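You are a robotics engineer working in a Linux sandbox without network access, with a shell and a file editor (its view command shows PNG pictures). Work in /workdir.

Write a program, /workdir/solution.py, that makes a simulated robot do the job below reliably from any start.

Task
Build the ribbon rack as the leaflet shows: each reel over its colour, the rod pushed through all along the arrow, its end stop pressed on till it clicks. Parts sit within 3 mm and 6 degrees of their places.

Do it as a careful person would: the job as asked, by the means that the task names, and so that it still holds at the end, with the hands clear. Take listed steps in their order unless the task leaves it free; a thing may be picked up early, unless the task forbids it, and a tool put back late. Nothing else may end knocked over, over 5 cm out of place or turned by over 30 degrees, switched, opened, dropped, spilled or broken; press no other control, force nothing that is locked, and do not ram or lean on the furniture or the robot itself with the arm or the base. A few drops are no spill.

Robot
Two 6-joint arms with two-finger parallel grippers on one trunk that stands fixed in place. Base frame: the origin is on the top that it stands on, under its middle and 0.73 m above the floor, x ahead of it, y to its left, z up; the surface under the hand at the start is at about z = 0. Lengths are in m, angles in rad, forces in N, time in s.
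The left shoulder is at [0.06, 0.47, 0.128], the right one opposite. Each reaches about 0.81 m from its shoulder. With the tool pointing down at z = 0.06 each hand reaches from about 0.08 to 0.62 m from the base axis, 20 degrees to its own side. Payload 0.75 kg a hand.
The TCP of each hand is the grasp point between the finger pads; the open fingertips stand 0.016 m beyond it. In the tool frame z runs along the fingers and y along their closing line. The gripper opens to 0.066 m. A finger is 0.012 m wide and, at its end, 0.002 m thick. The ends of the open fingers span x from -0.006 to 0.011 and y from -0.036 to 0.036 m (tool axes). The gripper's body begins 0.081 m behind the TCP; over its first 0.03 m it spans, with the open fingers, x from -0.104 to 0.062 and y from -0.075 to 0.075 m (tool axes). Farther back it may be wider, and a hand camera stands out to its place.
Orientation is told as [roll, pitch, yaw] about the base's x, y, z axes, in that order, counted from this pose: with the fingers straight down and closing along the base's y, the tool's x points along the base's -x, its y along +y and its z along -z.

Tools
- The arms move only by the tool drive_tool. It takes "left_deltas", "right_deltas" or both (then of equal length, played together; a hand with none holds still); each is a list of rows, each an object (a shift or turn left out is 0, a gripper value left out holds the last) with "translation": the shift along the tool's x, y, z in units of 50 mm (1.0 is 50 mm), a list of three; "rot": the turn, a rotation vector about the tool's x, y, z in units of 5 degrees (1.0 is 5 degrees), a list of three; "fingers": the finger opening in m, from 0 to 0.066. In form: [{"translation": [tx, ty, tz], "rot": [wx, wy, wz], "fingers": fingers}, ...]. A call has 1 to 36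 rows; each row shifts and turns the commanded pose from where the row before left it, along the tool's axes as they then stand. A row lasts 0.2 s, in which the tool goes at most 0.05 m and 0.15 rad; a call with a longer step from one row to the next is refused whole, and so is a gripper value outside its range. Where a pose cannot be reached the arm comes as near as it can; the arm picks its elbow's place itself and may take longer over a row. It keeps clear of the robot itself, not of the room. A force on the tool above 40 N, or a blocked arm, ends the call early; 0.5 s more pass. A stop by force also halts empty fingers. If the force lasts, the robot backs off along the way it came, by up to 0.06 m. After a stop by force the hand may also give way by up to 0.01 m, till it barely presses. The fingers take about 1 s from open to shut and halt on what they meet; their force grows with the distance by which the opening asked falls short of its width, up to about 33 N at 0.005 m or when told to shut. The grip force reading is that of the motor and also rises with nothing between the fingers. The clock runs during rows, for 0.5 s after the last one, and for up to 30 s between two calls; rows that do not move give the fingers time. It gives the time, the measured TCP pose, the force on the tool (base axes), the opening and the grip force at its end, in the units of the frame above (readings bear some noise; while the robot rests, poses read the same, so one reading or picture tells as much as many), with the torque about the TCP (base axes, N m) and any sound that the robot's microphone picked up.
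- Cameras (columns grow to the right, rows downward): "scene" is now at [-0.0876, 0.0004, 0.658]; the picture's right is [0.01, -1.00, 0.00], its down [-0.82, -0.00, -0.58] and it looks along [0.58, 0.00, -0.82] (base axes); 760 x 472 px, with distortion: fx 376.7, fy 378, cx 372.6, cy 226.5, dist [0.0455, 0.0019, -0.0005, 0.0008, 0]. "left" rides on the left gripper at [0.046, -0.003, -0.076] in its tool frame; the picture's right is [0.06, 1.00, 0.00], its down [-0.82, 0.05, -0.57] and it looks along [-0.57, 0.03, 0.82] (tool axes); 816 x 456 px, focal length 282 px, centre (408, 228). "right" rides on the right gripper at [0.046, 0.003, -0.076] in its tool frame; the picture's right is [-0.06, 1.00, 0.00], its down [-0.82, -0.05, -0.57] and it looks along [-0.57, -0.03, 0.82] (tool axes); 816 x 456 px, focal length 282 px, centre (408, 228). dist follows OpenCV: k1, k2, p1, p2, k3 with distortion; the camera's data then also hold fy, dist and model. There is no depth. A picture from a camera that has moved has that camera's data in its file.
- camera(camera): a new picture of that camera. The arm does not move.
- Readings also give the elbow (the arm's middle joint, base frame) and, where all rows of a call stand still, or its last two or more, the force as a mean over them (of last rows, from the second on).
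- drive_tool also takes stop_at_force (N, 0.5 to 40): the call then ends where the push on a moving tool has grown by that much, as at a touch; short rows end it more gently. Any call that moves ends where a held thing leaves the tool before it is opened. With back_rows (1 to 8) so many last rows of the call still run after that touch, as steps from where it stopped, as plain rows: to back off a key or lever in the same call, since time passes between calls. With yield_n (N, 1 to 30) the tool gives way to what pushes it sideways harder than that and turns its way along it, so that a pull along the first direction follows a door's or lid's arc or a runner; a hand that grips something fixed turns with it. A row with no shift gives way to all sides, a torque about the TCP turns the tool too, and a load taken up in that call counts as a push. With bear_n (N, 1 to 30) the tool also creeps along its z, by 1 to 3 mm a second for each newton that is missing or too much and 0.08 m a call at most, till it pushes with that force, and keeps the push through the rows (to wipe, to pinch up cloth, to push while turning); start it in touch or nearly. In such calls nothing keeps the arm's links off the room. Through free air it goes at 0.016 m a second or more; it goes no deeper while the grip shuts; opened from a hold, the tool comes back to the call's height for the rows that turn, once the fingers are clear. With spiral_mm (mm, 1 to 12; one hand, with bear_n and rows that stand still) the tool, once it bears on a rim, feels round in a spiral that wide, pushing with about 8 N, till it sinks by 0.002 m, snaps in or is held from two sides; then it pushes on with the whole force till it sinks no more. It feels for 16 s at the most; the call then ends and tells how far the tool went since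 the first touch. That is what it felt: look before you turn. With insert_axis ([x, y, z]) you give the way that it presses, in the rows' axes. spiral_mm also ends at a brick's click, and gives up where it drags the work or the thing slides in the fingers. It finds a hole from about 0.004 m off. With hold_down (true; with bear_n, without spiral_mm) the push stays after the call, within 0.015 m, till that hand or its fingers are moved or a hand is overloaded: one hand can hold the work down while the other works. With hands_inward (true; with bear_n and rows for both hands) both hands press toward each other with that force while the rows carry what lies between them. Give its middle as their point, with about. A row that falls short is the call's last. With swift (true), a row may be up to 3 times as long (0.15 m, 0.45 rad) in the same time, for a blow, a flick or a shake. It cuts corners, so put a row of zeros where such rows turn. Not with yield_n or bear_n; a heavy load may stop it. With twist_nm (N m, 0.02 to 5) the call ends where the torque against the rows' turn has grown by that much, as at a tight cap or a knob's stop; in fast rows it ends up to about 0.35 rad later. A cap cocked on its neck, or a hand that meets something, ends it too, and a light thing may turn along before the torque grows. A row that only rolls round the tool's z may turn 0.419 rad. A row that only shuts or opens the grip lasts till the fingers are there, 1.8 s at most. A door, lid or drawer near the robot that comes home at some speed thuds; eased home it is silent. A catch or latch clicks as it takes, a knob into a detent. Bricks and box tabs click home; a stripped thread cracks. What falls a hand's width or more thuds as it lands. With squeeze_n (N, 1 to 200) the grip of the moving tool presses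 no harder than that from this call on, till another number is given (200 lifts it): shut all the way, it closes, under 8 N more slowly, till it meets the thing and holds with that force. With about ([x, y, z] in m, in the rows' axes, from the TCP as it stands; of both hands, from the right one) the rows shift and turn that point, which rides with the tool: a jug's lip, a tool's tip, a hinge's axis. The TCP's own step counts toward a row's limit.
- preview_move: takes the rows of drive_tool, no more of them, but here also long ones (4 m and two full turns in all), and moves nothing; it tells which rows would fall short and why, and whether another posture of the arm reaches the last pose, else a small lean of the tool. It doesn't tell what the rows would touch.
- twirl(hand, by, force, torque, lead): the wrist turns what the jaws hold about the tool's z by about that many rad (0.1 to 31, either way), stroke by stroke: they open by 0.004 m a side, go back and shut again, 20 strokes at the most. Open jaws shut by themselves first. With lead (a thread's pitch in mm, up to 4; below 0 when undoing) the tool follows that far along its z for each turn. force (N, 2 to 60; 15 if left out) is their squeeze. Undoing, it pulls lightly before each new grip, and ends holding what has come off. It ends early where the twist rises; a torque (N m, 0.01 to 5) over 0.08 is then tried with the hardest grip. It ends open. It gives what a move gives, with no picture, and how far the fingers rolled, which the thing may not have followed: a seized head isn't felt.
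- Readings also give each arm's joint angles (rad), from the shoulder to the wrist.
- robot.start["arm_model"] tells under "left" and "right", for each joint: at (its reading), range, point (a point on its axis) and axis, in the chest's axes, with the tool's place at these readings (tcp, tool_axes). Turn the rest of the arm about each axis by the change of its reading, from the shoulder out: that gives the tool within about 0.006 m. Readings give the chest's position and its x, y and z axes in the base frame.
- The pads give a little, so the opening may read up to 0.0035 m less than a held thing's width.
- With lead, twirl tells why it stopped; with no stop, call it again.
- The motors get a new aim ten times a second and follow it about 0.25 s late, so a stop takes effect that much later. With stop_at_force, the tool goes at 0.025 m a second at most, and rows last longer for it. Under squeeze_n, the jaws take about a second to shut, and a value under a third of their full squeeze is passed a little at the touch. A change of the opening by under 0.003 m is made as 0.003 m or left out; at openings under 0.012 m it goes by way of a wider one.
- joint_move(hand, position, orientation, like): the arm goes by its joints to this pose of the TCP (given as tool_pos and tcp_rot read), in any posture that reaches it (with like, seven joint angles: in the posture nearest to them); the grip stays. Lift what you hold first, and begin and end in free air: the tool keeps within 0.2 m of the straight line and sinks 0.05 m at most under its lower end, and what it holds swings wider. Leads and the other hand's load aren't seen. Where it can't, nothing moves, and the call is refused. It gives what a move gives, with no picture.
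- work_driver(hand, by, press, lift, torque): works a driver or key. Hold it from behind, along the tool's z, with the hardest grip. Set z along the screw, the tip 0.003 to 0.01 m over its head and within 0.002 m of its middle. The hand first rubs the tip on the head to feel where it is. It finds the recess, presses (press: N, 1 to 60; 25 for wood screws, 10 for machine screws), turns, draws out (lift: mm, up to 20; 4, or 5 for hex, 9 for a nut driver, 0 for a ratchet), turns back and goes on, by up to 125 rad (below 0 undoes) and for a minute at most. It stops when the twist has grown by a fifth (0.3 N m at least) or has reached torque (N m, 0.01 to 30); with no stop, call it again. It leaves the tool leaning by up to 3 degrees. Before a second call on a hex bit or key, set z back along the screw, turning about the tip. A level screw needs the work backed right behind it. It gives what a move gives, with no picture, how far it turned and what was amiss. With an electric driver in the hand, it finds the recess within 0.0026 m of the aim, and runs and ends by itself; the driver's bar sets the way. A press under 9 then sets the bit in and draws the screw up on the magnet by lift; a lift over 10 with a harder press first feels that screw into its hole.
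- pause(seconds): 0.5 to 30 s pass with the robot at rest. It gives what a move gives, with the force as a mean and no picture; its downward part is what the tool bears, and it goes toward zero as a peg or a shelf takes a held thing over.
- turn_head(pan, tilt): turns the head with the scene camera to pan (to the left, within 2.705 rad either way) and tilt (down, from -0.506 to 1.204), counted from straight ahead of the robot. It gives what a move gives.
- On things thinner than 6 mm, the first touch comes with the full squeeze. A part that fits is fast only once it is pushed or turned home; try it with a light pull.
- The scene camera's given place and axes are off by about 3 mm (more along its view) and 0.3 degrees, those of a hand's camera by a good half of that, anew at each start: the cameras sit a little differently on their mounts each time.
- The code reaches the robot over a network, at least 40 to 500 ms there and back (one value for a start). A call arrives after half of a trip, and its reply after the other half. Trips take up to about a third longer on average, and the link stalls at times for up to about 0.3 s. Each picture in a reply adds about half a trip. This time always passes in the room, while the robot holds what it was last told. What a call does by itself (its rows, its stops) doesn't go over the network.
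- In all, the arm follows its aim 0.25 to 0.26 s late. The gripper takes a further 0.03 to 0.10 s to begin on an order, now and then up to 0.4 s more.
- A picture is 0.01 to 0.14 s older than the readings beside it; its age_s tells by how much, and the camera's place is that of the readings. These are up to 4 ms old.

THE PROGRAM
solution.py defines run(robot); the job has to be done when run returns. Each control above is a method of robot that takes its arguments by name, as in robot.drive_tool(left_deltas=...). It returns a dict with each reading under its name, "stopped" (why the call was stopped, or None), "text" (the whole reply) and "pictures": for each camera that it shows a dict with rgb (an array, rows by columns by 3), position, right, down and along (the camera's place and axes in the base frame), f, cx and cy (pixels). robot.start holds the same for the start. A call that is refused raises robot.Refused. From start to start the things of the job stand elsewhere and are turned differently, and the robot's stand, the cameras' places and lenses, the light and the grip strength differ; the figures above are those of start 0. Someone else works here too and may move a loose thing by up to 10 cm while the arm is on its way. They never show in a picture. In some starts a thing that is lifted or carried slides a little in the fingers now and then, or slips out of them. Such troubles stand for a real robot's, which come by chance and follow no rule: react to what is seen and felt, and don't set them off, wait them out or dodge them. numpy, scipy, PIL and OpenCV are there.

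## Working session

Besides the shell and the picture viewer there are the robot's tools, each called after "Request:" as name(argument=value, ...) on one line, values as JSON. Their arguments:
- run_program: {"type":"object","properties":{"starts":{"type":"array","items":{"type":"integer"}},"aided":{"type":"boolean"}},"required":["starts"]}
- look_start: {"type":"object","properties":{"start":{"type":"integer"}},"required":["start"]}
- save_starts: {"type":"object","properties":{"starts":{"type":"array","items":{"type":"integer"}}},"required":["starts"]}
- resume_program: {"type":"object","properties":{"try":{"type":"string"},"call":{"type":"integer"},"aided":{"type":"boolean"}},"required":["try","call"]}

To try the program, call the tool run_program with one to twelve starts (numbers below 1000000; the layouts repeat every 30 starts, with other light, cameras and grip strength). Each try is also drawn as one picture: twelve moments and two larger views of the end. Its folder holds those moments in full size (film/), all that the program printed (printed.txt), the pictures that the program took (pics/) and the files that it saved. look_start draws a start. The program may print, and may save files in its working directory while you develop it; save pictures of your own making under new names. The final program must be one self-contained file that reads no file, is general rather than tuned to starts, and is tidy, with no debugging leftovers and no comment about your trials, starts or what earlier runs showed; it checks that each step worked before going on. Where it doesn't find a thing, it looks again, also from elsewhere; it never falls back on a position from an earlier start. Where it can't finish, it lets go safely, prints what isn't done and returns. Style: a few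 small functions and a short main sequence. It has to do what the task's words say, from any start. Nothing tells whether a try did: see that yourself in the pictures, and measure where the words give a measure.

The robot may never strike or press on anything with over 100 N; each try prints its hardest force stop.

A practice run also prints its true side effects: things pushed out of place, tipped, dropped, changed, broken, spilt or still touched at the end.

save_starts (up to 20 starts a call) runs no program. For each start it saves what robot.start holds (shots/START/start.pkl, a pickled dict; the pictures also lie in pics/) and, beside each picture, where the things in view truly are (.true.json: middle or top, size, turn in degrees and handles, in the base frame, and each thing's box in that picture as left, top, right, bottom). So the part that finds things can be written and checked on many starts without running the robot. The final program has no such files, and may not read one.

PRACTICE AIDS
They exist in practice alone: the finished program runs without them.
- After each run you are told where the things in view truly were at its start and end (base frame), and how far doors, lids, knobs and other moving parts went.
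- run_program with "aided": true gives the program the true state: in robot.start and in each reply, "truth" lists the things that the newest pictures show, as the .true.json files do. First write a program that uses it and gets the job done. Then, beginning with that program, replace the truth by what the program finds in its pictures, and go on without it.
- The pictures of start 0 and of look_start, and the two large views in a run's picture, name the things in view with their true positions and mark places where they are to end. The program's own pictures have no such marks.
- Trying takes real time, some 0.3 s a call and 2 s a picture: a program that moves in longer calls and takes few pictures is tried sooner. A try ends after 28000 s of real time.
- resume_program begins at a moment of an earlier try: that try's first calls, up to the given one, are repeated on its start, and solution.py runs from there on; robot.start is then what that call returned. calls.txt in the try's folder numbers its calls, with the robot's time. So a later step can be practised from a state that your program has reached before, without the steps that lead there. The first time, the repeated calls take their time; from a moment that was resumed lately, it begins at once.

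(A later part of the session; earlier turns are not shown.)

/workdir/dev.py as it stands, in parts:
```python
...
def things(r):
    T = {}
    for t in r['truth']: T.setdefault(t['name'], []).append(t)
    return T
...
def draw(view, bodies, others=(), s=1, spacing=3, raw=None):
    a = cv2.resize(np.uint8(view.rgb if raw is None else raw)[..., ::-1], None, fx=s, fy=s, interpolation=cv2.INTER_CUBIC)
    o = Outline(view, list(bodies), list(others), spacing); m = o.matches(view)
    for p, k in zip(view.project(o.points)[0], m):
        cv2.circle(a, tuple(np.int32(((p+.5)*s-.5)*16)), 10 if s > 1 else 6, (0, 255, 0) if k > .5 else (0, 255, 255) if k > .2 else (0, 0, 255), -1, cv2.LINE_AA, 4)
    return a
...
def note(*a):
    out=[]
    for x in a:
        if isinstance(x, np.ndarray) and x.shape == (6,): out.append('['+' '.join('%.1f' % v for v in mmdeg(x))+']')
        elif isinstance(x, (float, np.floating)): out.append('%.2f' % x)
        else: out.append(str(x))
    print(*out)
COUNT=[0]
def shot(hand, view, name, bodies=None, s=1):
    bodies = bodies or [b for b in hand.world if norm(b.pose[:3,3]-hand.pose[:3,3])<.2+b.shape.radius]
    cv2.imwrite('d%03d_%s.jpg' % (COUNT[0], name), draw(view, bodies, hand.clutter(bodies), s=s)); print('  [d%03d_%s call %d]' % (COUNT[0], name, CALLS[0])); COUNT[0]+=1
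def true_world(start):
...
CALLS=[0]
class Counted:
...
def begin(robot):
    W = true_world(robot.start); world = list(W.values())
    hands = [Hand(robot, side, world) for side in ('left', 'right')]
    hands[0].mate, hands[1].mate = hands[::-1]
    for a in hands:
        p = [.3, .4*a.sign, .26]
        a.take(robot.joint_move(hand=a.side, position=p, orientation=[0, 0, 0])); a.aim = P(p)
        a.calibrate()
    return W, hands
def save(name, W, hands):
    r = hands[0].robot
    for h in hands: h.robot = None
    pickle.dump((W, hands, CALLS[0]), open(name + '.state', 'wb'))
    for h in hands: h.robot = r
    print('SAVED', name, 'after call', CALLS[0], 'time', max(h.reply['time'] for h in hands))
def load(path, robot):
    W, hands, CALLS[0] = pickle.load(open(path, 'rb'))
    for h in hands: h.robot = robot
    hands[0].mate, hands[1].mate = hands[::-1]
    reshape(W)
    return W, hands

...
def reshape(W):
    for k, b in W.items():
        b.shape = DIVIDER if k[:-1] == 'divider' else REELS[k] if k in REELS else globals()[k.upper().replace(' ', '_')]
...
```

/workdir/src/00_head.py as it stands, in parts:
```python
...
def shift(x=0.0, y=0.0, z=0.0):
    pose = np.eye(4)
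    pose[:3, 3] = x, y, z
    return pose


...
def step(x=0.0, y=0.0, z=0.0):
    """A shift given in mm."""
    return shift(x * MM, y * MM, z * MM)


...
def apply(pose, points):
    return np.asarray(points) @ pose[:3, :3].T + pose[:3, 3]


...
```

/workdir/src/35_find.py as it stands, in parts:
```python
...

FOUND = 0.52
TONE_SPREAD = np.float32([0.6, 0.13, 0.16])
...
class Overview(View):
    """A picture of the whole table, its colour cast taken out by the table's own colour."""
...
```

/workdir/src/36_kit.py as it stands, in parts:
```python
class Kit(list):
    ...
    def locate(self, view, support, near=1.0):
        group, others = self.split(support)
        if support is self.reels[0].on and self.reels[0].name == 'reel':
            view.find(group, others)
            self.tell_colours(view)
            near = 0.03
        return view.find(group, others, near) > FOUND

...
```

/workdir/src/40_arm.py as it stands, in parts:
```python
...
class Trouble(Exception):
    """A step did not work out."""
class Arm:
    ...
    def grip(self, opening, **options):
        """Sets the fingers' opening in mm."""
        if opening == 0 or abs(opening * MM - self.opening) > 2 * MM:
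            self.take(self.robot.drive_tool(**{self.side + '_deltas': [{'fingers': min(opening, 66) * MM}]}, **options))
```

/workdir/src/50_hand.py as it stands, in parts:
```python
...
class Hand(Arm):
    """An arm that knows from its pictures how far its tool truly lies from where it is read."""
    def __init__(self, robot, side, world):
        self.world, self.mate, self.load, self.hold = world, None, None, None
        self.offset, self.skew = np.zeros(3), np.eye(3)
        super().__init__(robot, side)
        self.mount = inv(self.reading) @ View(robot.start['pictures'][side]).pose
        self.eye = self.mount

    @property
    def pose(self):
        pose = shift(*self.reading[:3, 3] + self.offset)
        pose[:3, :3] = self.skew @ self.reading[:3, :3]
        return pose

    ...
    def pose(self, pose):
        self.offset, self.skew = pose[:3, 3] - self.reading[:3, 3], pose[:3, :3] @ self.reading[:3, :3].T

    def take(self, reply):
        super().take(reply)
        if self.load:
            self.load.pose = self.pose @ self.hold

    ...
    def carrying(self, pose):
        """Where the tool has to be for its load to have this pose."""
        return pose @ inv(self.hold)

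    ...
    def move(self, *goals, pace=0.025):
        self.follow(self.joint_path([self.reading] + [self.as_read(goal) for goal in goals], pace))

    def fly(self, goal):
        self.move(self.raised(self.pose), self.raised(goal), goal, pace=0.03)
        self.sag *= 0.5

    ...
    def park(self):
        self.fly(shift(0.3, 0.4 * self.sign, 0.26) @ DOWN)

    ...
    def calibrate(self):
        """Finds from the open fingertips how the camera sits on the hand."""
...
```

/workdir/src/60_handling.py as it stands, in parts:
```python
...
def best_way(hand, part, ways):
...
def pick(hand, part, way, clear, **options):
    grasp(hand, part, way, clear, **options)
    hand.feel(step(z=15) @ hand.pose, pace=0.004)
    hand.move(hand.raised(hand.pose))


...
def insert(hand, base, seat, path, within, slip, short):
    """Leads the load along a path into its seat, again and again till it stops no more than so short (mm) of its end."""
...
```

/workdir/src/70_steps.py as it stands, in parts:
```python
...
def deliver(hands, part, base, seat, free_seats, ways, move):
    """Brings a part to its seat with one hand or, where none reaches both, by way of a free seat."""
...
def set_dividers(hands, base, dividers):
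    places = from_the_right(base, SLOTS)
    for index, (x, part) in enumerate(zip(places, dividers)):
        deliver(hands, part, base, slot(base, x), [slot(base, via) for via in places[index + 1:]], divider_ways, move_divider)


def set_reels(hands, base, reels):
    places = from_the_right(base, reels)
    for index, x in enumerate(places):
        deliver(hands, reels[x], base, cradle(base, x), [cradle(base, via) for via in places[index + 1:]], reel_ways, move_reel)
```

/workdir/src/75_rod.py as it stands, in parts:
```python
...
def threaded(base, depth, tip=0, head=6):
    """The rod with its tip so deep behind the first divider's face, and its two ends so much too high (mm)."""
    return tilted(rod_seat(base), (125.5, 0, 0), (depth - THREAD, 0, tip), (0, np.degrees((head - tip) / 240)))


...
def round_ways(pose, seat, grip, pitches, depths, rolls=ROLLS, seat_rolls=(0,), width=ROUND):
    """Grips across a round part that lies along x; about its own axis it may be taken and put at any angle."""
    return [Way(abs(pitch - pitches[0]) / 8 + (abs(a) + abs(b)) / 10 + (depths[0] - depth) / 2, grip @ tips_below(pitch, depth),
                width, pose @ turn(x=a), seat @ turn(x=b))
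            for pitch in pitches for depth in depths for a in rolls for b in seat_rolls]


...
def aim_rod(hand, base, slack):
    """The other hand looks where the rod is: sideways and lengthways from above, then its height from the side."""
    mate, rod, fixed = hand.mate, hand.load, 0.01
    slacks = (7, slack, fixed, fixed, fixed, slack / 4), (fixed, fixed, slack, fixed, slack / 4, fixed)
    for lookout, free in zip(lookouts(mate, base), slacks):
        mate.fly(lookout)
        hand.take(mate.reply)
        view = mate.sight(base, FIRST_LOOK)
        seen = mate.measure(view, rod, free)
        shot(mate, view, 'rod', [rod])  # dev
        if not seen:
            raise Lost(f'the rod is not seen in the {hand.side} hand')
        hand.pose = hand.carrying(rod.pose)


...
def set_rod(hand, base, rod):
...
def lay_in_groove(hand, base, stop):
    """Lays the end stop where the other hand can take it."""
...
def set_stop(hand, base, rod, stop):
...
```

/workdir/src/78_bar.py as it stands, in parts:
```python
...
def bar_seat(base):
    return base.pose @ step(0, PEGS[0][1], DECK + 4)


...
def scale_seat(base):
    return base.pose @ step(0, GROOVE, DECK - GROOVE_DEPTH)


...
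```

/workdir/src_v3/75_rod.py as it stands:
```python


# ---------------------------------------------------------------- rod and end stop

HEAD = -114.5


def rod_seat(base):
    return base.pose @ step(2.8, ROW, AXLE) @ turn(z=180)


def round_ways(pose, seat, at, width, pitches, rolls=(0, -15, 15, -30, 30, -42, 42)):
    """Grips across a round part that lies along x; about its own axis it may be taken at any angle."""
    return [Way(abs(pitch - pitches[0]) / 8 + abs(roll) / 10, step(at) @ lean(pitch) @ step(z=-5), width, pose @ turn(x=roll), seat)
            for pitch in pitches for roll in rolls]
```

```bash
cd /workdir; sed -i 's/^FOUND = 0.52/FOUND = 0.66/' src/35_find.py
cat > src/90_main.py <<'E'


# ---------------------------------------------------------------- the job

GLANCES = (0, 0), (0.3, 0.08), (-0.3, 0.08), (0, -0.15)


def survey(robot, kit, supports, near):
    """Finds these supports with the things on them, turning the head to look again where one is missed."""
    pan, tilt = robot.start['head pan, tilt']
    for glance, (aside, down) in enumerate(GLANCES):
        if glance:
            robot.turn_head(pan=pan + aside, tilt=tilt + down)
        view = Overview(robot.camera(camera='scene')['pictures']['scene'])
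        supports = [support for support in supports if not kit.locate(view, support, near)]
        overview(view, kit)  # dev
        if not supports:
            return
    raise Trouble(f'the {supports[0].name} is not found')


def get_ready(robot, kit):
    hands = [Hand(robot, side, kit) for side in ('left', 'right')]
    hands[0].mate, hands[1].mate = hands[::-1]
    for hand in hands:
        hand.take(robot.joint_move(hand=hand.side, position=hand.home[:3, 3].tolist(), orientation=[0, 0, 0]))
        hand.aim = hand.goal = hand.home
        hand.calibrate()
    survey(robot, kit, [b for b in kit if b.on is b], 1.0)
    return hands


def set_axle(hands, kit):
    head, tip = hands[::-1] if kit.base.pose[1, 0] < 0 else hands
    set_rod(head, kit.base, kit.rod)
    tip.park()
    for reel in kit.reels:
        reel.pose, reel.loose = step(z=2) @ reel.pose, True
    kit.rod.loose = kit.stop.loose = True


def set_end(hands, kit):
    head, tip = hands[::-1] if kit.base.pose[1, 0] < 0 else hands
    kit.stop.loose = False
    lay_in_groove(head, kit.base, kit.stop)
    head.park()
    set_stop(tip, kit.base, kit.rod, kit.stop)
    kit.stop.loose = True


STEPS = (('dividers', lambda hands, kit: set_dividers(hands, kit.base, sorted(kit.dividers, key=lambda b: b.pose[1, 3]))),
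         ('reels', lambda hands, kit: set_reels(hands, kit.base, {CRADLES[reel.name]: reel for reel in kit.reels})),
         ('rod', set_axle), ('end stop', set_end),
         ('guide bar', lambda hands, kit: deliver(hands, kit.bar, kit.base, bar_seat(kit.base), [], bar_ways, move_bar)),
         ('scale', lambda hands, kit: deliver(hands, kit.scale, kit.base, scale_seat(kit.base), [], scale_ways, move_scale)))


def run(robot):
    robot = Counted(robot)  # dev
    kit = Kit()
    hands = get_ready(robot, kit)
    for name, task in STEPS:
        try:
            save(name, kit, hands)  # dev
            task(hands, kit)
        except Trouble as trouble:
            print('TROUBLE', name, trouble)
            break
    for hand in hands:
        hand.park()
E
python3 - <<'E'
p='/workdir/src/50_hand.py'; s=open(p).read()
s=s.replace("self.fly(shift(0.3, 0.4 * self.sign, 0.26) @ DOWN)","self.fly(self.home)")
s=s.replace("        self.eye = self.mount\n","        self.eye, self.home = self.mount, shift(0.3, 0.4 * self.sign, 0.26) @ DOWN\n")
open(p,'w').write(s)
p='/workdir/src/75_rod.py'; s=open(p).read()
s=s.replace("    mate, rod, fixed = hand.mate, hand.load, 0.01\n","    mate, rod, fixed = hand.mate, hand.load, 0.01\n    mate.grip(66)\n")
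open(p,'w').write(s)
p='/workdir/dev.py'; s=open(p).read()
s=s.replace('''    print(*out)
''','''    with open('log.txt', 'a') as f: print(*out, file=f)
''')
s=s.replace("print('  [d%03d_%s call %d]' % (COUNT[0], name, CALLS[0]))","note('  [d%03d_%s call %d]' % (COUNT[0], name, CALLS[0]))")
s=s.replace("print('SAVED', name,","note('SAVED', name,").replace("open(name + '.state', 'wb')","open(name.replace(' ', '_') + '.state', 'wb')")
s=s.replace('''    reshape(W)
    return W, hands''','''    return W, hands''')
s+='''def overview(view, kit):
    cv2.imwrite('d%03d_scene.jpg' % COUNT[0], draw(view, list(kit), [], s=2)); note('  [d%03d_scene call %d]' % (COUNT[0], CALLS[0])); COUNT[0]+=1
'''
open(p,'w').write(s)
E
cat > build.py <<'E'
import glob, sys
text = ''.join(open(f).read() for f in sorted(glob.glob('/workdir/src/*.py')))
if 'dev' in sys.argv:
    open('/workdir/solution.py', 'w').write("import sys; sys.path.insert(0,'/workdir')\nfrom dev import *\n")
else:
    open('/workdir/solution.py', 'w').write(''.join(l for l in text.splitlines(True) if not l.rstrip().endswith('# dev')))
E
python3 build.py dev; python3 -c "
import pickle; s=pickle.load(open('shots/0/start.pkl','rb')); print([k for k in s if k!='pictures']); print(s['head pan, tilt'])"
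```

```text
['stopped', 'text', 'time', 'left_tool_pos', 'left_tcp_rot', 'left_contact_force', 'left_torque', 'left_gripper_width', 'left_finger_force', 'left_joint angles', 'left_elbow', 'right_tool_pos', 'right_tcp_rot', 'right_contact_force', 'right_torque', 'right_gripper_width', 'right_finger_force', 'right_joint angles', 'right_elbow', 'chest position', 'chest axes', 'head pan, tilt', 'arm_model']
[0.005, 0.955]
```

Request:
run_program(starts=[60,61,62,63])

```text
start 60: the program ran to its end; ended at 337 s after 164 calls; force stops 0; side effects: rr divider3 is still touched; picture: runs/042_start60/film.png
truly, at the start (base frame, m): rack base middle [0.359, 0.001, 0.021], turned -104.0 degrees; divider middle [0.182, 0.39, 0.037], turned -90.0 degrees; divider middle [0.182, 0.346, 0.037], turned -90.0 degrees; divider middle [0.181, 0.302, 0.037], turned -90.0 degrees; divider middle [0.181, 0.258, 0.037], turned -90.0 degrees; divider middle [0.181, 0.214, 0.037], turned -90.0 degrees; divider middle [0.181, 0.17, 0.037], turned -90.0 degrees; red ribbon reel middle [0.353, 0.271, 0.034], turned 15.0 degrees; yellow ribbon reel middle [0.311, 0.431, 0.034], turned 15.0 degrees; green ribbon reel middle [0.367, 0.218, 0.034], turned 15.0 degrees; blue ribbon reel middle [0.339, 0.325, 0.034], turned 15.0 degrees; purple ribbon reel middle [0.325, 0.378, 0.034], turned 15.0 degrees; reel rod middle [0.197, -0.338, 0.025], turned 15.0 degrees; guide bar middle [0.445, -0.364, 0.005], turned 76.0 degrees; brass inch scale middle [0.208, 0.037, 0.019], turned -114.0 degrees; black end stop middle [0.246, -0.323, 0.016], turned -165.0 degrees
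truly, at the end (base frame, m): rack base middle [0.359, 0.001, 0.021], turned -104.0 degrees; divider middle [0.182, 0.39, 0.037], turned -90.0 degrees; divider middle [0.181, 0.346, 0.037], turned -90.0 degrees; divider middle [0.181, 0.302, 0.037], turned -90.0 degrees; divider middle [0.3, 0.398, 0.257], turned 89.0 degrees; divider middle [0.362, -0.061, 0.041], turned 76.0 degrees; divider middle [0.352, -0.1, 0.041], turned 76.0 degrees; red ribbon reel middle [0.353, 0.271, 0.034], turned 15.0 degrees; yellow ribbon reel middle [0.311, 0.431, 0.034], turned 15.0 degrees; green ribbon reel middle [0.367, 0.218, 0.034], turned 15.0 degrees; blue ribbon reel middle [0.339, 0.325, 0.034], turned 15.0 degrees; purple ribbon reel middle [0.325, 0.378, 0.034], turned 15.0 degrees; reel rod middle [0.197, -0.338, 0.025], turned 15.0 degrees; guide bar middle [0.445, -0.364, 0.005], turned 76.0 degrees; brass inch scale middle [0.208, 0.037, 0.019], turned -114.0 degrees; black end stop middle [0.246, -0.323, 0.016], turned -165.0 degrees
TROUBLE dividers the divider does not go in

start 61: the program ran to its end; ended at 997 s after 579 calls; force stops 0; side effects: rr rod is still touched; rr divider2 does not stay where it was left; rr green does not stay where it was left; picture: runs/042_start61/film.png
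truly, at the start (base frame, m): rack base middle [0.373, -0.044, 0.021], turned -83.0 degrees; divider middle [0.205, 0.323, 0.037], turned -107.0 degrees; divider middle [0.192, 0.281, 0.037], turned -107.0 degrees; divider middle [0.179, 0.239, 0.037], turned -107.0 degrees; divider middle [0.166, 0.197, 0.037], turned -107.0 degrees; divider middle [0.153, 0.155, 0.037], turned -107.0 degrees; divider middle [0.14, 0.113, 0.037], turned -107.0 degrees; red ribbon reel middle [0.398, 0.217, 0.034], turned 4.0 degrees; yellow ribbon reel middle [0.388, 0.381, 0.034], turned 4.0 degrees; green ribbon reel middle [0.401, 0.162, 0.034], turned 4.0 degrees; blue ribbon reel middle [0.394, 0.272, 0.034], turned 4.0 degrees; purple ribbon reel middle [0.391, 0.327, 0.034], turned 4.0 degrees; reel rod middle [0.241, -0.403, 0.025], turned 15.0 degrees; guide bar middle [0.444, -0.345, 0.005], turned 75.0 degrees; brass inch scale middle [0.223, -0.062, 0.019], turned -71.0 degrees; black end stop middle [0.29, -0.389, 0.016], turned -165.0 degrees
truly, at the end (base frame, m): rack base middle [0.306, -0.336, 0.038], turned -143.0 degrees; divider middle [0.46, -0.252, 0.01], turned 163.0 degrees; divider middle [0.457, -0.364, 0.016], turned 160.0 degrees; divider middle [0.403, -0.377, 0.035], turned -165.0 degrees; divider middle [0.379, -0.385, 0.064], turned 18.0 degrees; divider middle [0.36, -0.387, 0.095], turned 18.0 degrees; divider middle [0.341, -0.394, 0.126], turned 16.0 degrees; red ribbon reel middle [0.513, -0.347, 0.012], turned -66.0 degrees; yellow ribbon reel middle [0.421, -0.378, 0.024], turned -24.0 degrees; green ribbon reel middle [0.401, -0.391, 0.052], turned -42.0 degrees; blue ribbon reel middle [0.382, -0.391, 0.085], turned -7.0 degrees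; purple ribbon reel middle [0.364, -0.393, 0.116], turned -4.0 degrees; reel rod middle [0.347, -0.392, 0.149], turned -11.0 degrees; guide bar middle [0.471, -0.345, 0.005], turned 70.0 degrees; brass inch scale middle [0.223, -0.062, 0.019], turned -71.0 degrees; black end stop middle [0.289, -0.394, 0.016], turned -167.0 degrees
TROUBLE rod the rod does not go through

start 62: the program ran to its end; ended at 819 s after 435 calls; force stops 0; side effects: rr rod is still touched; picture: runs/042_start62/film.png
truly, at the start (base frame, m): rack base middle [0.318, -0.002, 0.021], turned -86.0 degrees; divider middle [0.248, 0.402, 0.037], turned -90.0 degrees; divider middle [0.248, 0.358, 0.037], turned -90.0 degrees; divider middle [0.248, 0.314, 0.037], turned -90.0 degrees; divider middle [0.248, 0.27, 0.037], turned -90.0 degrees; divider middle [0.249, 0.226, 0.037], turned -90.0 degrees; divider middle [0.249, 0.182, 0.037], turned -90.0 degrees; red ribbon reel middle [0.359, 0.289, 0.034], turned -9.0 degrees; yellow ribbon reel middle [0.385, 0.452, 0.034], turned -9.0 degrees; green ribbon reel middle [0.35, 0.235, 0.034], turned -9.0 degrees; blue ribbon reel middle [0.367, 0.343, 0.034], turned -9.0 degrees; purple ribbon reel middle [0.376, 0.398, 0.034], turned -9.0 degrees; reel rod middle [0.239, -0.293, 0.025], turned 0.0 degrees; guide bar middle [0.476, -0.357, 0.005], turned 110.0 degrees; brass inch scale middle [0.179, -0.012, 0.019], turned -87.0 degrees; black end stop middle [0.29, -0.291, 0.016], turned -180.0 degrees
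truly, at the end (base frame, m): rack base middle [0.318, -0.002, 0.021], turned -86.0 degrees; divider middle [0.33, 0.099, 0.041], turned -86.0 degrees; divider middle [0.333, 0.059, 0.041], turned -86.0 degrees; divider middle [0.335, 0.019, 0.041], turned -86.0 degrees; divider middle [0.338, -0.021, 0.041], turned -86.0 degrees; divider middle [0.34, -0.061, 0.041], turned -86.0 degrees; divider middle [0.343, -0.1, 0.041], turned -86.0 degrees; red ribbon reel middle [0.331, 0.08, 0.051], turned 4.0 degrees; yellow ribbon reel middle [0.334, 0.039, 0.051], turned -2.0 degrees; green ribbon reel middle [0.336, -0.001, 0.051], turned -176.0 degrees; blue ribbon reel middle [0.339, -0.04, 0.051], turned -176.0 degrees; purple ribbon reel middle [0.342, -0.081, 0.052], turned -176.0 degrees; reel rod middle [0.367, -0.403, 0.168], turned 22.0 degrees; guide bar middle [0.476, -0.357, 0.005], turned 110.0 degrees; brass inch scale middle [0.179, -0.012, 0.019], turned -87.0 degrees; black end stop middle [0.291, -0.291, 0.016], turned -179.0 degrees
TROUBLE rod the rod is not seen in the right hand

start 63: the program ran to its end; ended at 686 s after 433 calls; force stops 0; side effects: rr rod is still touched; picture: runs/042_start63/film.png
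truly, at the start (base frame, m): rack base middle [0.393, -0.06, 0.021], turned -118.0 degrees; divider middle [0.324, 0.368, 0.037], turned -98.0 degrees; divider middle [0.318, 0.324, 0.037], turned -98.0 degrees; divider middle [0.312, 0.281, 0.037], turned -98.0 degrees; divider middle [0.306, 0.237, 0.037], turned -98.0 degrees; divider middle [0.301, 0.193, 0.037], turned -98.0 degrees; divider middle [0.295, 0.15, 0.037], turned -98.0 degrees; red ribbon reel middle [0.423, 0.198, 0.034], turned -4.0 degrees; yellow ribbon reel middle [0.435, 0.363, 0.034], turned -4.0 degrees; green ribbon reel middle [0.419, 0.143, 0.034], turned -4.0 degrees; blue ribbon reel middle [0.427, 0.253, 0.034], turned -4.0 degrees; purple ribbon reel middle [0.431, 0.308, 0.034], turned -4.0 degrees; reel rod middle [0.259, -0.37, 0.025], turned -13.0 degrees; guide bar middle [0.522, -0.415, 0.005], turned -33.0 degrees; brass inch scale middle [0.199, -0.016, 0.019], turned -83.0 degrees; black end stop middle [0.309, -0.381, 0.016], turned 167.0 degrees
truly, at the end (base frame, m): rack base middle [0.393, -0.06, 0.021], turned -118.0 degrees; divider middle [0.456, 0.02, 0.041], turned -118.0 degrees; divider middle [0.437, -0.016, 0.041], turned 62.0 degrees; divider middle [0.418, -0.051, 0.041], turned -118.0 degrees; divider middle [0.399, -0.087, 0.041], turned -118.0 degrees; divider middle [0.381, -0.122, 0.041], turned -118.0 degrees; divider middle [0.362, -0.157, 0.041], turned -118.0 degrees; red ribbon reel middle [0.448, 0.004, 0.051], turned 152.0 degrees; yellow ribbon reel middle [0.429, -0.032, 0.051], turned 152.0 degrees; green ribbon reel middle [0.409, -0.069, 0.051], turned 152.0 degrees; blue ribbon reel middle [0.39, -0.104, 0.051], turned 152.0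 degrees; purple ribbon reel middle [0.372, -0.139, 0.051], turned 152.0 degrees; reel rod middle [0.4, -0.399, 0.205], turned 40.0 degrees; guide bar middle [0.522, -0.415, 0.005], turned -33.0 degrees; brass inch scale middle [0.199, -0.016, 0.019], turned -83.0 degrees; black end stop middle [0.31, -0.381, 0.016], turned 167.0 degrees
TROUBLE rod the left arm cannot reach [ 0.435 -0.023  0.153]
```

```bash
cd /workdir; grep -n -A75 'PLAN divider' runs/042_start60/log.txt | tail -62 | grep -v settle | cut -c1-130
```

```text
89- WAY left 16.00 0.00 0.00 12 [-49.0, 11.0, 121.0, -17.0, 63.0, 141.0] [-63.0, 53.0, 53.0, 17.0, 62.0, -56.0]
90-  sight left divider tray 0.62 533 [0.2 -2.1 0.6 1.8 0.8 -1.5]
91-  sight left divider tray 0.65 520 [-0.1 0.3 0.1 -0.1 0.4 0.1]
92-  measure left divider 0.73 117 [0.3 0.3 -0.1 -0.1 -0.2 -0.2]
93-  [d013_pick call 101]
95-  at part [0.1 -0.1 0.2 -0.1 -0.0 0.1]
96-  hold 10.80 [-0.0 -0.3 0.7 0.1 -0.0 0.0]
97-  sight left base 0.80 1006 [-1.4 -1.3 -0.2 1.6 0.2 -0.2]
98-  measure left divider 0.63 80 [-0.1 -0.1 -0.0 0.2 0.1 -0.0]
99-  sight left base 0.80 881 [0.2 -0.0 -0.0 -0.1 0.1 -0.0]
100-  measure left divider 0.61 80 [0.0 -0.1 -0.0 0.2 0.0 0.0]
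101-  [d014_above call 112]
104-  sight left base 0.84 754 [0.0 -0.3 0.0 0.3 -0.0 0.0]
105-  measure left divider 0.72 66 [-0.1 -0.1 0.0 -0.2 0.2 -0.0]
106-  [d015_in call 118]
107- INSERT divider 0 [0.4 1.2 9.7 0.6 0.0 -0.1] [  5.3 -12.    6.4]
108-  sight left base 0.80 959 [-0.3 0.3 0.3 -0.2 -0.0 -0.0]
109-  measure left divider 0.66 82 [0.1 -0.3 -0.0 -0.2 0.0 0.0]
110-  [d016_above call 121]
112-  sight left base 0.82 911 [0.2 -0.5 -0.3 0.2 0.1 -0.0]
113-  measure left divider 0.36 83 [-0.0 -0.1 -0.0 -0.1 -0.1 0.0]
114-  [d017_in call 126]
115- INSERT divider 1 [0.3 6.7 12.8 1.2 -1.0 0.3] [  8.3 -13.4   7.3]
116-  sight left base 0.78 950 [0.1 0.4 0.2 -0.2 -0.0 -0.0]
117-  measure left divider 0.48 83 [0.1 -0.0 -0.0 -0.2 -0.4 0.0]
118-  [d018_above call 129]
121-  sight left base 0.81 836 [-0.1 -0.4 -0.1 0.2 -0.0 -0.0]
122-  measure left divider 0.35 83 [-0.1 0.0 -0.0 -0.1 -0.2 -0.0]
123-  [d019_in call 135]
124- INSERT divider 2 [0.9 2.9 12.1 1.0 -0.7 -0.1] [ 2.7 -7.2 11.4]
125-  sight left base 0.78 954 [0.0 0.3 -0.1 -0.2 -0.0 -0.0]
126-  measure left divider 0.45 83 [0.0 0.1 -0.0 -0.1 -0.2 -0.0]
127-  [d020_above call 138]
129-  sight left base 0.83 820 [-0.1 -0.2 0.2 0.2 -0.0 -0.0]
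130-  measure left divider 0.38 80 [-0.0 -0.1 -0.0 -0.0 -0.1 -0.0]
131-  [d021_in call 143]
132- INSERT divider 3 [1.0 3.0 11.7 0.6 -1.0 -0.1] [ 4.9 -9.7  9.3]
133-  sight left base 0.78 892 [0.3 0.1 0.0 -0.3 0.0 0.0]
134-  measure left divider 0.42 83 [0.1 -0.0 -0.0 -0.0 -0.1 0.0]
135-  [d022_above call 146]
137-  sight left base 0.80 821 [-0.2 -0.3 -0.2 0.2 -0.1 -0.0]
138-  measure left divider 0.41 68 [-0.0 -0.1 -0.0 -0.0 -0.2 0.0]
139-  [d023_in call 151]
140- INSERT divider 4 [0.7 4.1 9.4 0.7 -0.9 0.5] [  6.9 -12.4   6.7]
141-  sight left base 0.78 927 [0.1 0.4 0.2 -0.2 -0.0 -0.0]
142-  measure left divider 0.36 83 [0.0 -0.1 -0.0 0.0 0.0 0.0]
143-  [d024_above call 154]
147-  sight left base 0.81 791 [-0.1 -0.4 -0.0 0.2 0.1 -0.0]
148-  measure left divider 0.38 64 [0.2 -0.1 -0.0 -0.0 -0.2 0.0]
149-  [d025_in call 161]
150- INSERT divider 5 [1.1 3.4 7.5 0.8 -0.7 0.1] [  7.1 -14.5   3.6]
```

```bash
cd /workdir; for s in 61 62 63; do echo == $s; sed -n '/SAVED rod/,$p' runs/042_start$s/log.txt | grep -v settle | cut -c1-130 | head -48; done
```

```text
== 61
SAVED rod after call 505 time 867.40
 WAY right 16.00 0.00 0.00 21.60 [-31.0, 15.0, 122.0, 22.0, 67.0, -149.0] [-2.0, 27.0, 95.0, 31.0, 67.0, -114.0]
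  sight right rod tray 0.77 445 [9.4 9.7 3.2 -4.8 1.3 2.4]
  sight right rod tray 0.74 394 [-0.3 -0.7 -0.9 0.0 0.1 -0.4]
  measure right rod 0.73 156 [0.4 -0.0 0.0 -0.0 0.2 -0.0]
  [d069_pick call 514]
  at part [-0.7 -0.4 -0.7 0.2 0.3 -0.1]
  hold 20.40 [0.4 0.0 1.2 0.0 -0.1 0.0]
  sight left base 0.77 648 [-5.5 7.3 -10.0 1.4 0.6 -1.3]
  measure left rod 0.88 59 [-0.1 4.6 -0.0 -0.0 -0.0 1.5]
  [d070_rod call 525]
  sight left base 0.61 780 [9.8 2.9 4.8 2.1 0.5 0.2]
  measure left rod 0.59 88 [0.0 0.0 0.5 -0.0 0.1 0.0]
  [d071_rod call 527]
  sight left base 0.82 709 [-11.5 0.2 -5.6 -2.0 0.8 -0.6]
  measure left rod 0.92 57 [-1.8 -0.7 -0.0 0.0 -0.0 -0.1]
  [d072_rod call 530]
  sight left base 0.60 793 [12.0 3.4 4.4 2.2 -0.0 0.1]
  measure left rod 0.67 94 [0.0 -0.0 -1.4 0.0 0.7 0.0]
  [d073_rod call 532]
  measure left base 0.82 216 [0.1 -0.2 0.0 -0.0 -0.0 0.1]
 PUSH 4 [0.1 -0.2 0.0 -0.0 -0.0 0.1] [-225.5 -0.0 2.6 -0.1 1.5 0.0] [11.6 -0.1 -3. ]
  measure left base 0.81 212 [0.1 0.0 0.0 -0.0 -0.0 0.0]
 PUSH 12 [0.1 0.0 0.0 -0.0 -0.0 0.0] [-218.5 0.2 3.1 0.0 1.5 -0.0] [11.6 -0.6 -2.9]
  measure left base 0.82 214 [-0.2 0.5 0.0 -0.0 -0.0 -0.1]
 PUSH 30 [-0.2 0.5 0.0 -0.0 -0.0 -0.1] [-200.5 -0.3 1.5 -0.0 2.3 -0.1] [ 8.4 -0.3 -2.5]
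  measure left base 0.82 218 [0.1 -0.1 0.0 -0.0 -0.0 0.0]
 PUSH 48 [0.1 -0.1 0.0 -0.0 -0.0 0.0] [-183.9 -0.4 1.6 -0.3 2.6 -0.2] [10.2  0.2 -1.6]
  measure left base 0.84 216 [0.3 0.1 0.0 0.0 -0.0 -0.1]
 PUSH 66 [0.3 0.1 0.0 0.0 -0.0 -0.1] [-164.7 -0.9 1.4 -0.1 2.6 -0.3] [ 0.6 -1.2 -1.3]
  measure left base 0.83 225 [0.0 0.0 0.0 0.0 -0.0 -0.0]
 PUSH 84 [0.0 0.0 0.0 0.0 -0.0 -0.0] [-147.0 -1.8 1.0 -0.2 2.2 -0.3] [-8.1 -2.9  0.6]
  measure left base 0.85 219 [0.1 0.1 0.0 0.0 -0.0 -0.1]
 PUSH 102 [0.1 0.1 0.0 0.0 -0.0 -0.1] [-129.5 -1.9 -0.2 -0.2 2.3 -0.2] [-7.5 -3.8  1.1]
  measure left base 0.84 224 [-0.2 0.0 0.0 0.0 -0.0 0.0]
 PUSH 120 [-0.2 0.0 0.0 0.0 -0.0 0.0] [-112.6 -1.9 -1.0 -0.2 2.3 -0.3] [-8.1 -3.7  1.6]
  measure left base 0.86 220 [0.1 0.1 0.0 0.0 -0.0 -0.0]
 PUSH 138 [0.1 0.1 0.0 0.0 -0.0 -0.0] [-93.3 -1.4 -1.0 -0.0 2.2 -0.3] [-6.9 -4.9  0.4]
  measure left base 0.82 230 [-0.1 -0.1 0.0 0.0 -0.0 0.0]
 PUSH 156 [-0.1 -0.1 0.0 0.0 -0.0 0.0] [-77.0 -1.7 -1.3 -0.1 2.2 -0.5] [-7.2 -5.1  1. ]
  measure left base 0.86 223 [0.1 -0.2 0.0 0.0 -0.0 0.1]
 PUSH 174 [0.1 -0.2 0.0 0.0 -0.0 0.1] [-60.7 -2.5 -1.1 -0.2 2.0 -0.7] [-8.5 -5.7  0.7]
  measure left base 0.84 233 [-0.1 -0.1 0.0 0.0 -0.0 0.0]
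 PUSH 192 [-0.1 -0.1 0.0 0.0 -0.0 0.0] [-41.1 -2.8 -2.2 -0.3 1.9 -0.4] [-8.9 -5.1 -1. ]
  measure left base 0.86 220 [0.1 0.1 0.0 0.0 -0.0 -0.0]
 PUSH 210 [0.1 0.1 0.0 0.0 -0.0 -0.0] [-23.6 -2.5 -2.2 -0.0 1.8 -0.6] [-8.1 -6.2  1.4]
  measure left base 0.82 232 [-0.1 -0.0 0.0 0.0 -0.0 0.0]
 PUSH 215 [-0.1 -0.0 0.0 0.0 -0.0 0.0] [-20.2 -2.9 -3.4 -0.1 1.9 -0.3] [-7.7 -7.2  0.9]
== 62
SAVED rod after call 407 time 747.90
 WAY right 11.00 5.00 0.00 21.60 [-9.0, 18.0, 124.0, 26.0, 74.0, -107.0] [5.0, 13.0, 113.0, 34.0, 58.0, -109.0]
  sight right rod tray 0.76 361 [7.9 1.2 3.0 -2.0 2.5 1.7]
  sight right rod tray 0.66 333 [-0.6 0.6 -0.4 0.0 0.1 -0.3]
  measure right rod 0.72 159 [0.4 0.1 -0.0 -0.0 -0.1 0.0]
  [d057_pick call 415]
  at part [0.9 -0.3 -0.0 -0.1 0.1 0.0]
  hold 21.10 [-1.0 0.0 1.5 0.0 0.1 0.0]
  sight left base 0.82 753 [1.1 -3.9 2.4 0.4 0.5 -0.2]
  measure left rod 0.71 74 [1.6 2.1 -0.0 -0.0 -0.0 1.5]
  [d058_rod call 426]
  sight left base 0.65 1011 [-2.0 -1.6 -0.3 0.5 -0.8 -0.1]
  measure left rod 0.53 88 [0.0 -0.0 -3.6 -0.0 2.1 -0.0]
  [d059_rod call 428]
  sight left base 0.85 745 [3.2 0.6 0.7 -0.0 0.8 -0.3]
  measure left rod 0.62 78 [5.6 -1.1 -0.0 0.0 -0.0 -0.2]
  [d060_rod call 431]
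  sight left base 0.65 1072 [-2.6 -2.1 -0.1 0.5 -0.5 -0.1]
  measure left rod 0.13 88 [-0.0 -0.0 1.8 0.0 0.1 -0.0]
  [d061_rod call 433]
== 63
SAVED rod after call 413 time 648.90
 WAY right 9.75 6.25 0.00 21.60 [-22.0, 15.0, 124.0, 16.0, 74.0, -102.0] [14.0, -17.0, 139.0, 19.0, 47.0, -60.0]
  sight right rod tray 0.75 366 [-6.2 -0.2 1.1 -1.7 0.9 0.3]
  sight right rod tray 0.65 372 [-0.2 0.2 -0.0 0.1 -0.0 0.1]
  measure right rod 0.71 178 [0.6 0.1 -0.0 0.0 -0.6 0.0]
  [d061_pick call 421]
  at part [1.1 0.7 0.4 0.1 0.1 0.1]
  hold 20.80 [-1.1 0.0 -0.5 0.0 0.2 0.0]
```

```bash
cd /workdir; python3 mont.py runs/042_start60/d01[4-8]*.jpg runs/042_start60/d025*.jpg -c 2 -s 1.5 -k 180 0 660 280; sed -n '/PUSH 215/,$p' runs/042_start61/log.txt | grep PUSH | cut -c1-130
```

```text
 PUSH 215 [-0.1 -0.0 0.0 0.0 -0.0 0.0] [-20.2 -2.9 -3.4 -0.1 1.9 -0.3] [-7.7 -7.2  0.9]
 PUSH 220 [-0.1 -0.0 0.0 0.0 -0.0 -0.0] [-13.0 -2.7 -3.3 -0.0 1.9 -0.5] [-6.8 -5.9  0.5]
 PUSH 225 [0.3 0.2 0.0 0.0 -0.0 -0.1] [-7.8 -2.7 -2.6 -0.0 1.9 -0.4] [-7.4 -6.7  0.9]
 PUSH 230 [-0.1 -0.1 0.0 0.0 -0.0 0.0] [-3.5 -2.4 -2.3 0.1 1.9 -0.5] [-8.2 -6.9  0.5]
 PUSH 235 [0.1 0.2 0.0 0.0 -0.0 -0.0] [0.9 -2.6 -3.0 -0.1 2.0 -0.3] [-8.9 -9.   1. ]
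 PUSH 240 [0.0 -0.0 0.0 0.0 -0.0 0.0] [1.9 -3.5 -3.6 -0.4 2.1 -0.1] [ -9.3 -11.5   3.6]
 PUSH 245 [-0.2 -0.1 0.0 0.0 -0.0 0.0] [2.1 -4.4 -3.9 -0.5 2.3 -0.1] [-11.6 -14.7   4.3]
 PUSH 250 [-0.8 0.8 0.0 0.0 -0.0 0.3] [2.7 -6.3 -3.9 -0.6 2.3 -0.5] [-13.3 -18.2   6.4]
```

View /workdir/v/a.png

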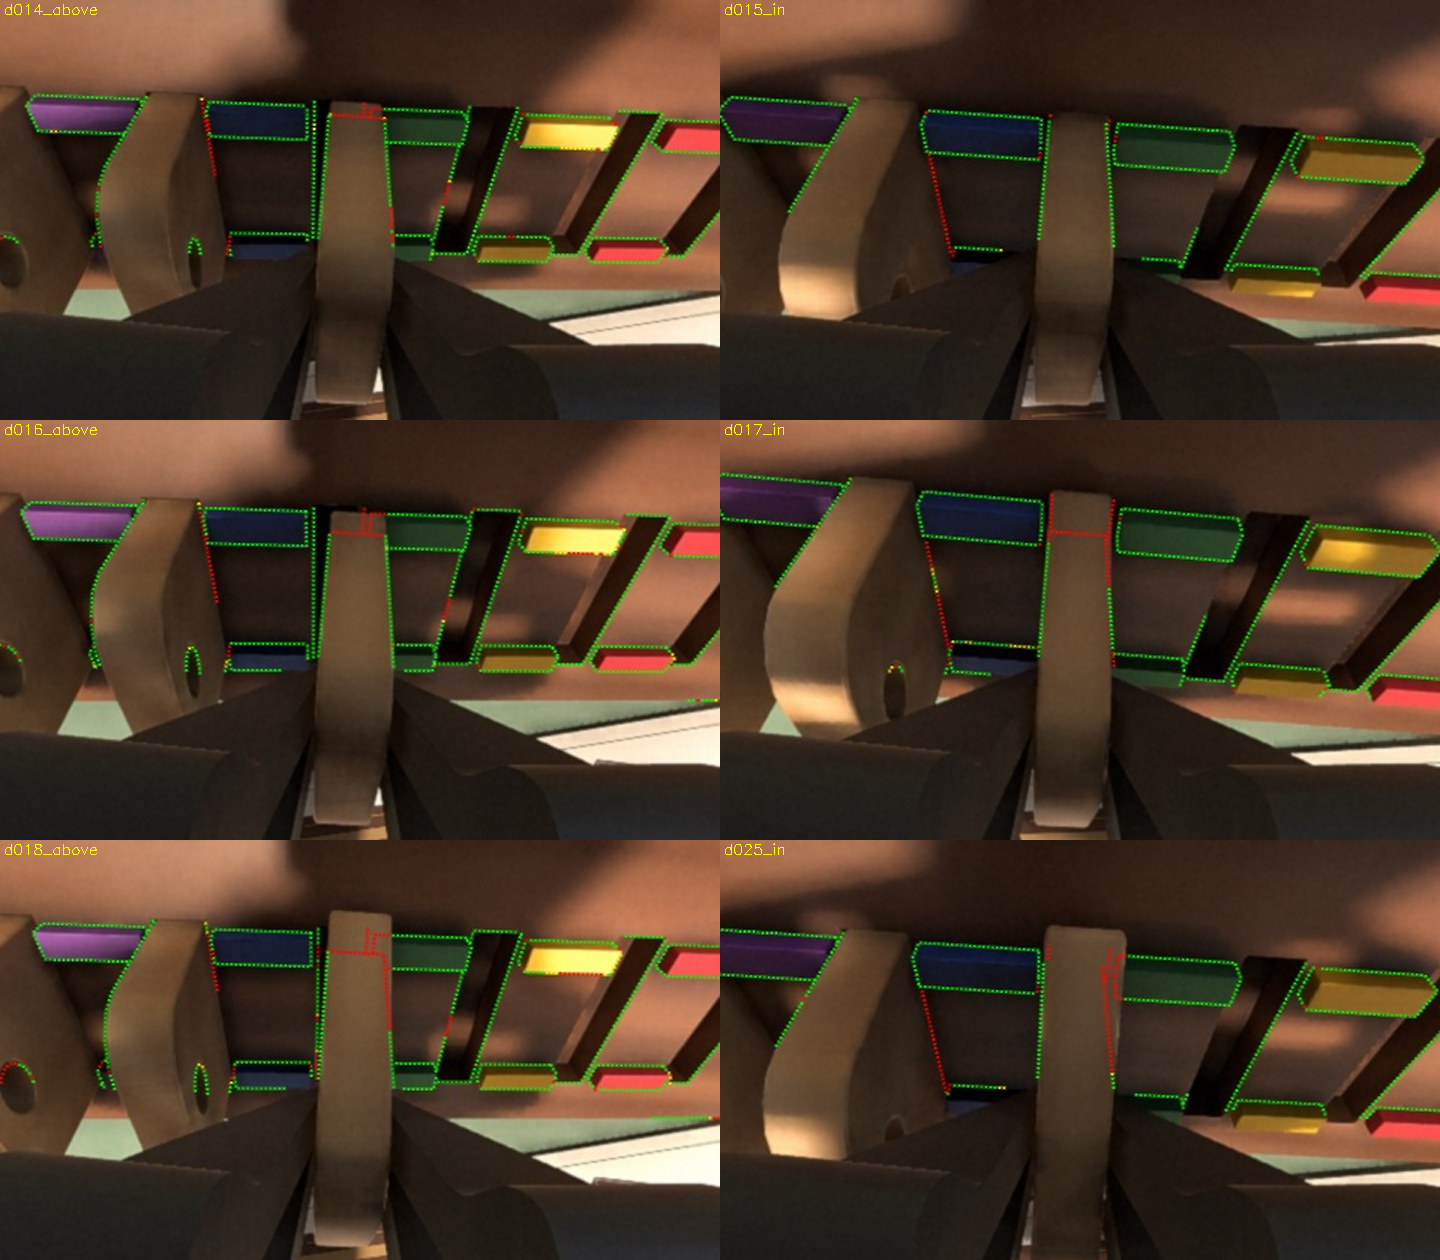

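```bash
cd /workdir; python3 mont.py runs/042_start62/d05[89]*.jpg runs/042_start62/d06[01]*.jpg -c 2 -s 0.95
```

```text
(no output)
```

View /workdir/v/a.png

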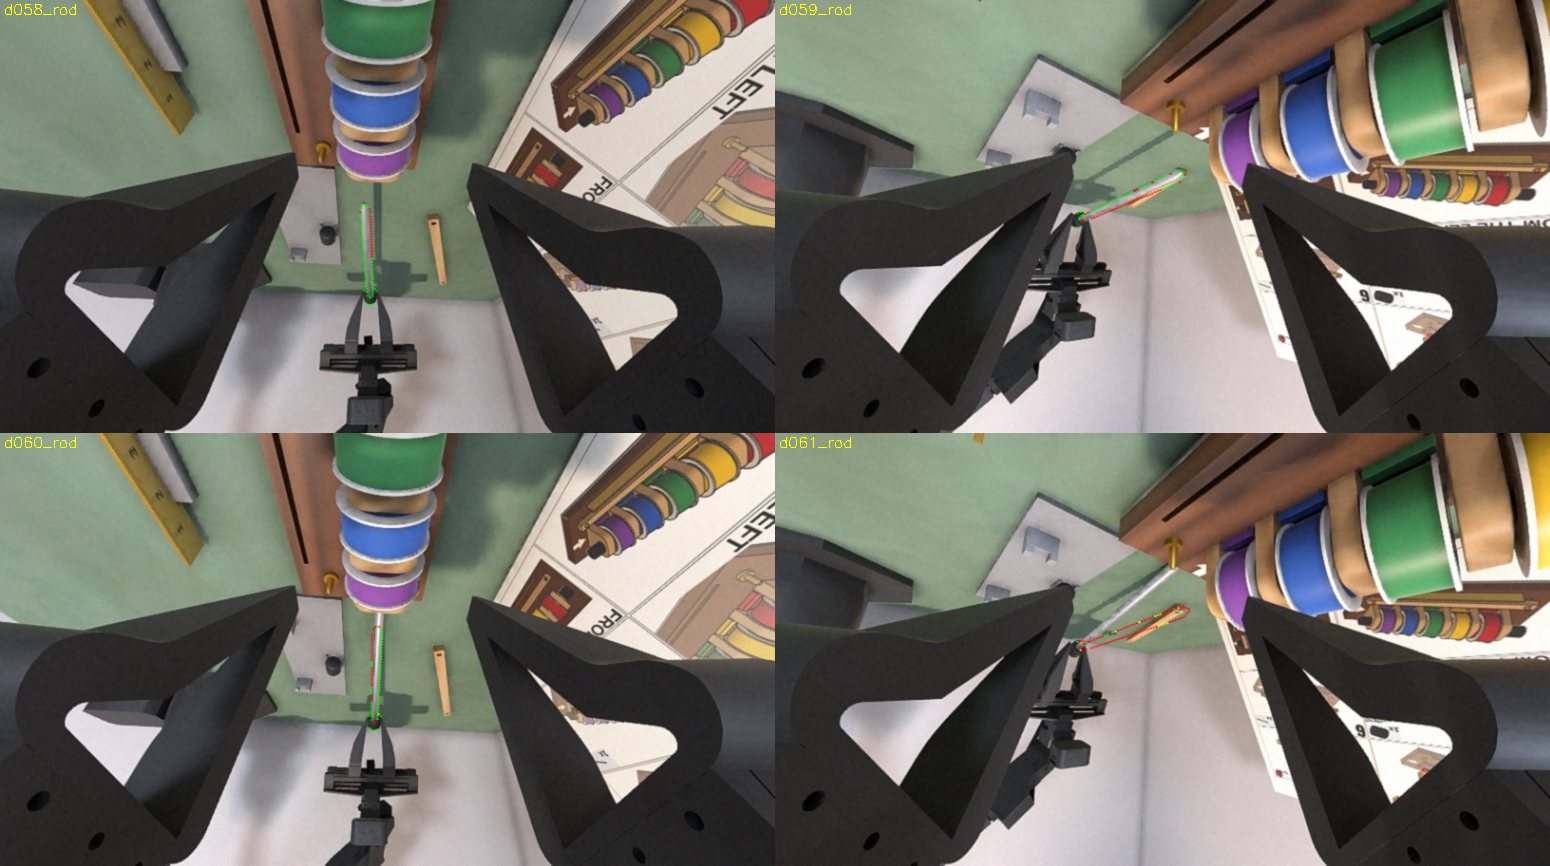

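```bash
cd /workdir; cat > solution.py <<'E'
import sys; sys.path.insert(0,'/workdir')
from dev import *
def run(robot):
    robot = Counted(robot); t0 = time.time()
    K, hands = load('/workdir/runs/042_start62/rod.state', robot); base = K.base; L, R = hands; rod = K.rod
    def tell(n):
        T = things(robot.camera(camera='scene')); t = T.get('reel rod', [None])[0]
        if t: print(n, R.reply['time'], 'F', R.reply['right_finger_force'], 'w', R.opening, 'rel', (apply(inv(R.pose), t['centre'])*1000).round(), t['foot_top_z'], t['tilt'])
    pick(R, rod, best_way(R, rod, round_ways(rod.pose, threaded(base, 0), step(HEAD), (30, 20, 40), (12, 8))), 25); tell('picked')
    R.fly(R.carrying(threaded(base, -60, 30, 30))); tell('flown')
    for i in range(4):
        R.take(robot.pause(seconds=8)); tell('pause')
    for i in range(10):
        R.move(R.carrying(threaded(base, -60 - 30 * (i % 2 == 0), 30 + 20 * (i % 2 == 0), 30)), pace=0.008); tell('move')
E
```

```text
(no output)
```

Request:
resume_program(try="042_start62", call=407, aided=true)

```text
start 62: the program ran to its end; ended at 831 s after 45 calls; force stops 0; side effects: rr rod is still touched; picture: runs/043_start62/film.png
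truly, at the start (base frame, m): rack base middle [0.318, -0.002, 0.021], turned -86.0 degrees; divider middle [0.248, 0.402, 0.037], turned -90.0 degrees; divider middle [0.248, 0.358, 0.037], turned -90.0 degrees; divider middle [0.248, 0.314, 0.037], turned -90.0 degrees; divider middle [0.248, 0.27, 0.037], turned -90.0 degrees; divider middle [0.249, 0.226, 0.037], turned -90.0 degrees; divider middle [0.249, 0.182, 0.037], turned -90.0 degrees; red ribbon reel middle [0.359, 0.289, 0.034], turned -9.0 degrees; yellow ribbon reel middle [0.385, 0.452, 0.034], turned -9.0 degrees; green ribbon reel middle [0.35, 0.235, 0.034], turned -9.0 degrees; blue ribbon reel middle [0.367, 0.343, 0.034], turned -9.0 degrees; purple ribbon reel middle [0.376, 0.398, 0.034], turned -9.0 degrees; reel rod middle [0.239, -0.293, 0.025], turned 0.0 degrees; guide bar middle [0.476, -0.357, 0.005], turned 110.0 degrees; brass inch scale middle [0.179, -0.012, 0.019], turned -87.0 degrees; black end stop middle [0.29, -0.291, 0.016], turned -180.0 degrees
truly, at the end (base frame, m): rack base middle [0.318, -0.002, 0.021], turned -86.0 degrees; divider middle [0.33, 0.099, 0.041], turned -86.0 degrees; divider middle [0.333, 0.059, 0.041], turned -86.0 degrees; divider middle [0.335, 0.019, 0.041], turned -86.0 degrees; divider middle [0.338, -0.021, 0.041], turned -86.0 degrees; divider middle [0.34, -0.061, 0.041], turned -86.0 degrees; divider middle [0.343, -0.1, 0.041], turned -86.0 degrees; red ribbon reel middle [0.331, 0.08, 0.051], turned 4.0 degrees; yellow ribbon reel middle [0.334, 0.039, 0.051], turned -2.0 degrees; green ribbon reel middle [0.336, -0.001, 0.051], turned -176.0 degrees; blue ribbon reel middle [0.339, -0.04, 0.051], turned -176.0 degrees; purple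 ribbon reel middle [0.342, -0.081, 0.052], turned -176.0 degrees; reel rod middle [0.352, -0.294, 0.057], turned 144.0 degrees; guide bar middle [0.476, -0.357, 0.005], turned 110.0 degrees; brass inch scale middle [0.179, -0.012, 0.019], turned -87.0 degrees; black end stop middle [0.291, -0.291, 0.016], turned -179.0 degrees
picked 770.5 F 20.7 w 0.0207 rel [-98.   5.  71.] [0.102, 0.131] 91
flown 773.5 F 21.1 w 0.0207 rel [-97.   5.  70.] [0.063, 0.098] 92
pause 782.7 F 21.1 w 0.0207 rel [-91.   6.  79.] [0.039, 0.098] 97
pause 791.8 F 21.7 w 0.0207 rel [-81.   6.  90.] [0.011, 0.098] 104
pause 801.0 F 21.1 w 0.0207 rel [-82.   5.  90.] [0.01, 0.098] 104
pause 810.2 F 20.8 w 0.0207 rel [-81.   5.  90.] [0.009, 0.097] 104
move 812.4 F 21.0 w 0.0207 rel [-81.   5.  90.] [0.033, 0.102] 100
move 814.5 F 20.6 w 0.0207 rel [-82.   6.  90.] [0.014, 0.102] 104
move 816.5 F 20.7 w 0.0207 rel [-81.   5.  89.] [0.032, 0.101] 100
move 818.5 F 20.8 w 0.0207 rel [-81.   6.  90.] [0.013, 0.101] 104
move 820.5 F 20.5 w 0.0207 rel [-82.   5.  90.] [0.032, 0.102] 100
move 822.5 F 21.6 w 0.0207 rel [-81.   5.  90.] [0.012, 0.101] 105
move 824.5 F 21.7 w 0.0207 rel [-81.   5.  90.] [0.033, 0.102] 100
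move 826.5 F 20.4 w 0.0207 rel [-81.   5.  90.] [0.013, 0.102] 104
move 828.5 F 21.2 w 0.0207 rel [-81.   4.  90.] [0.032, 0.103] 100
move 830.5 F 20.8 w 0.0207 rel [-80.   6.  90.] [0.012, 0.102] 105
```

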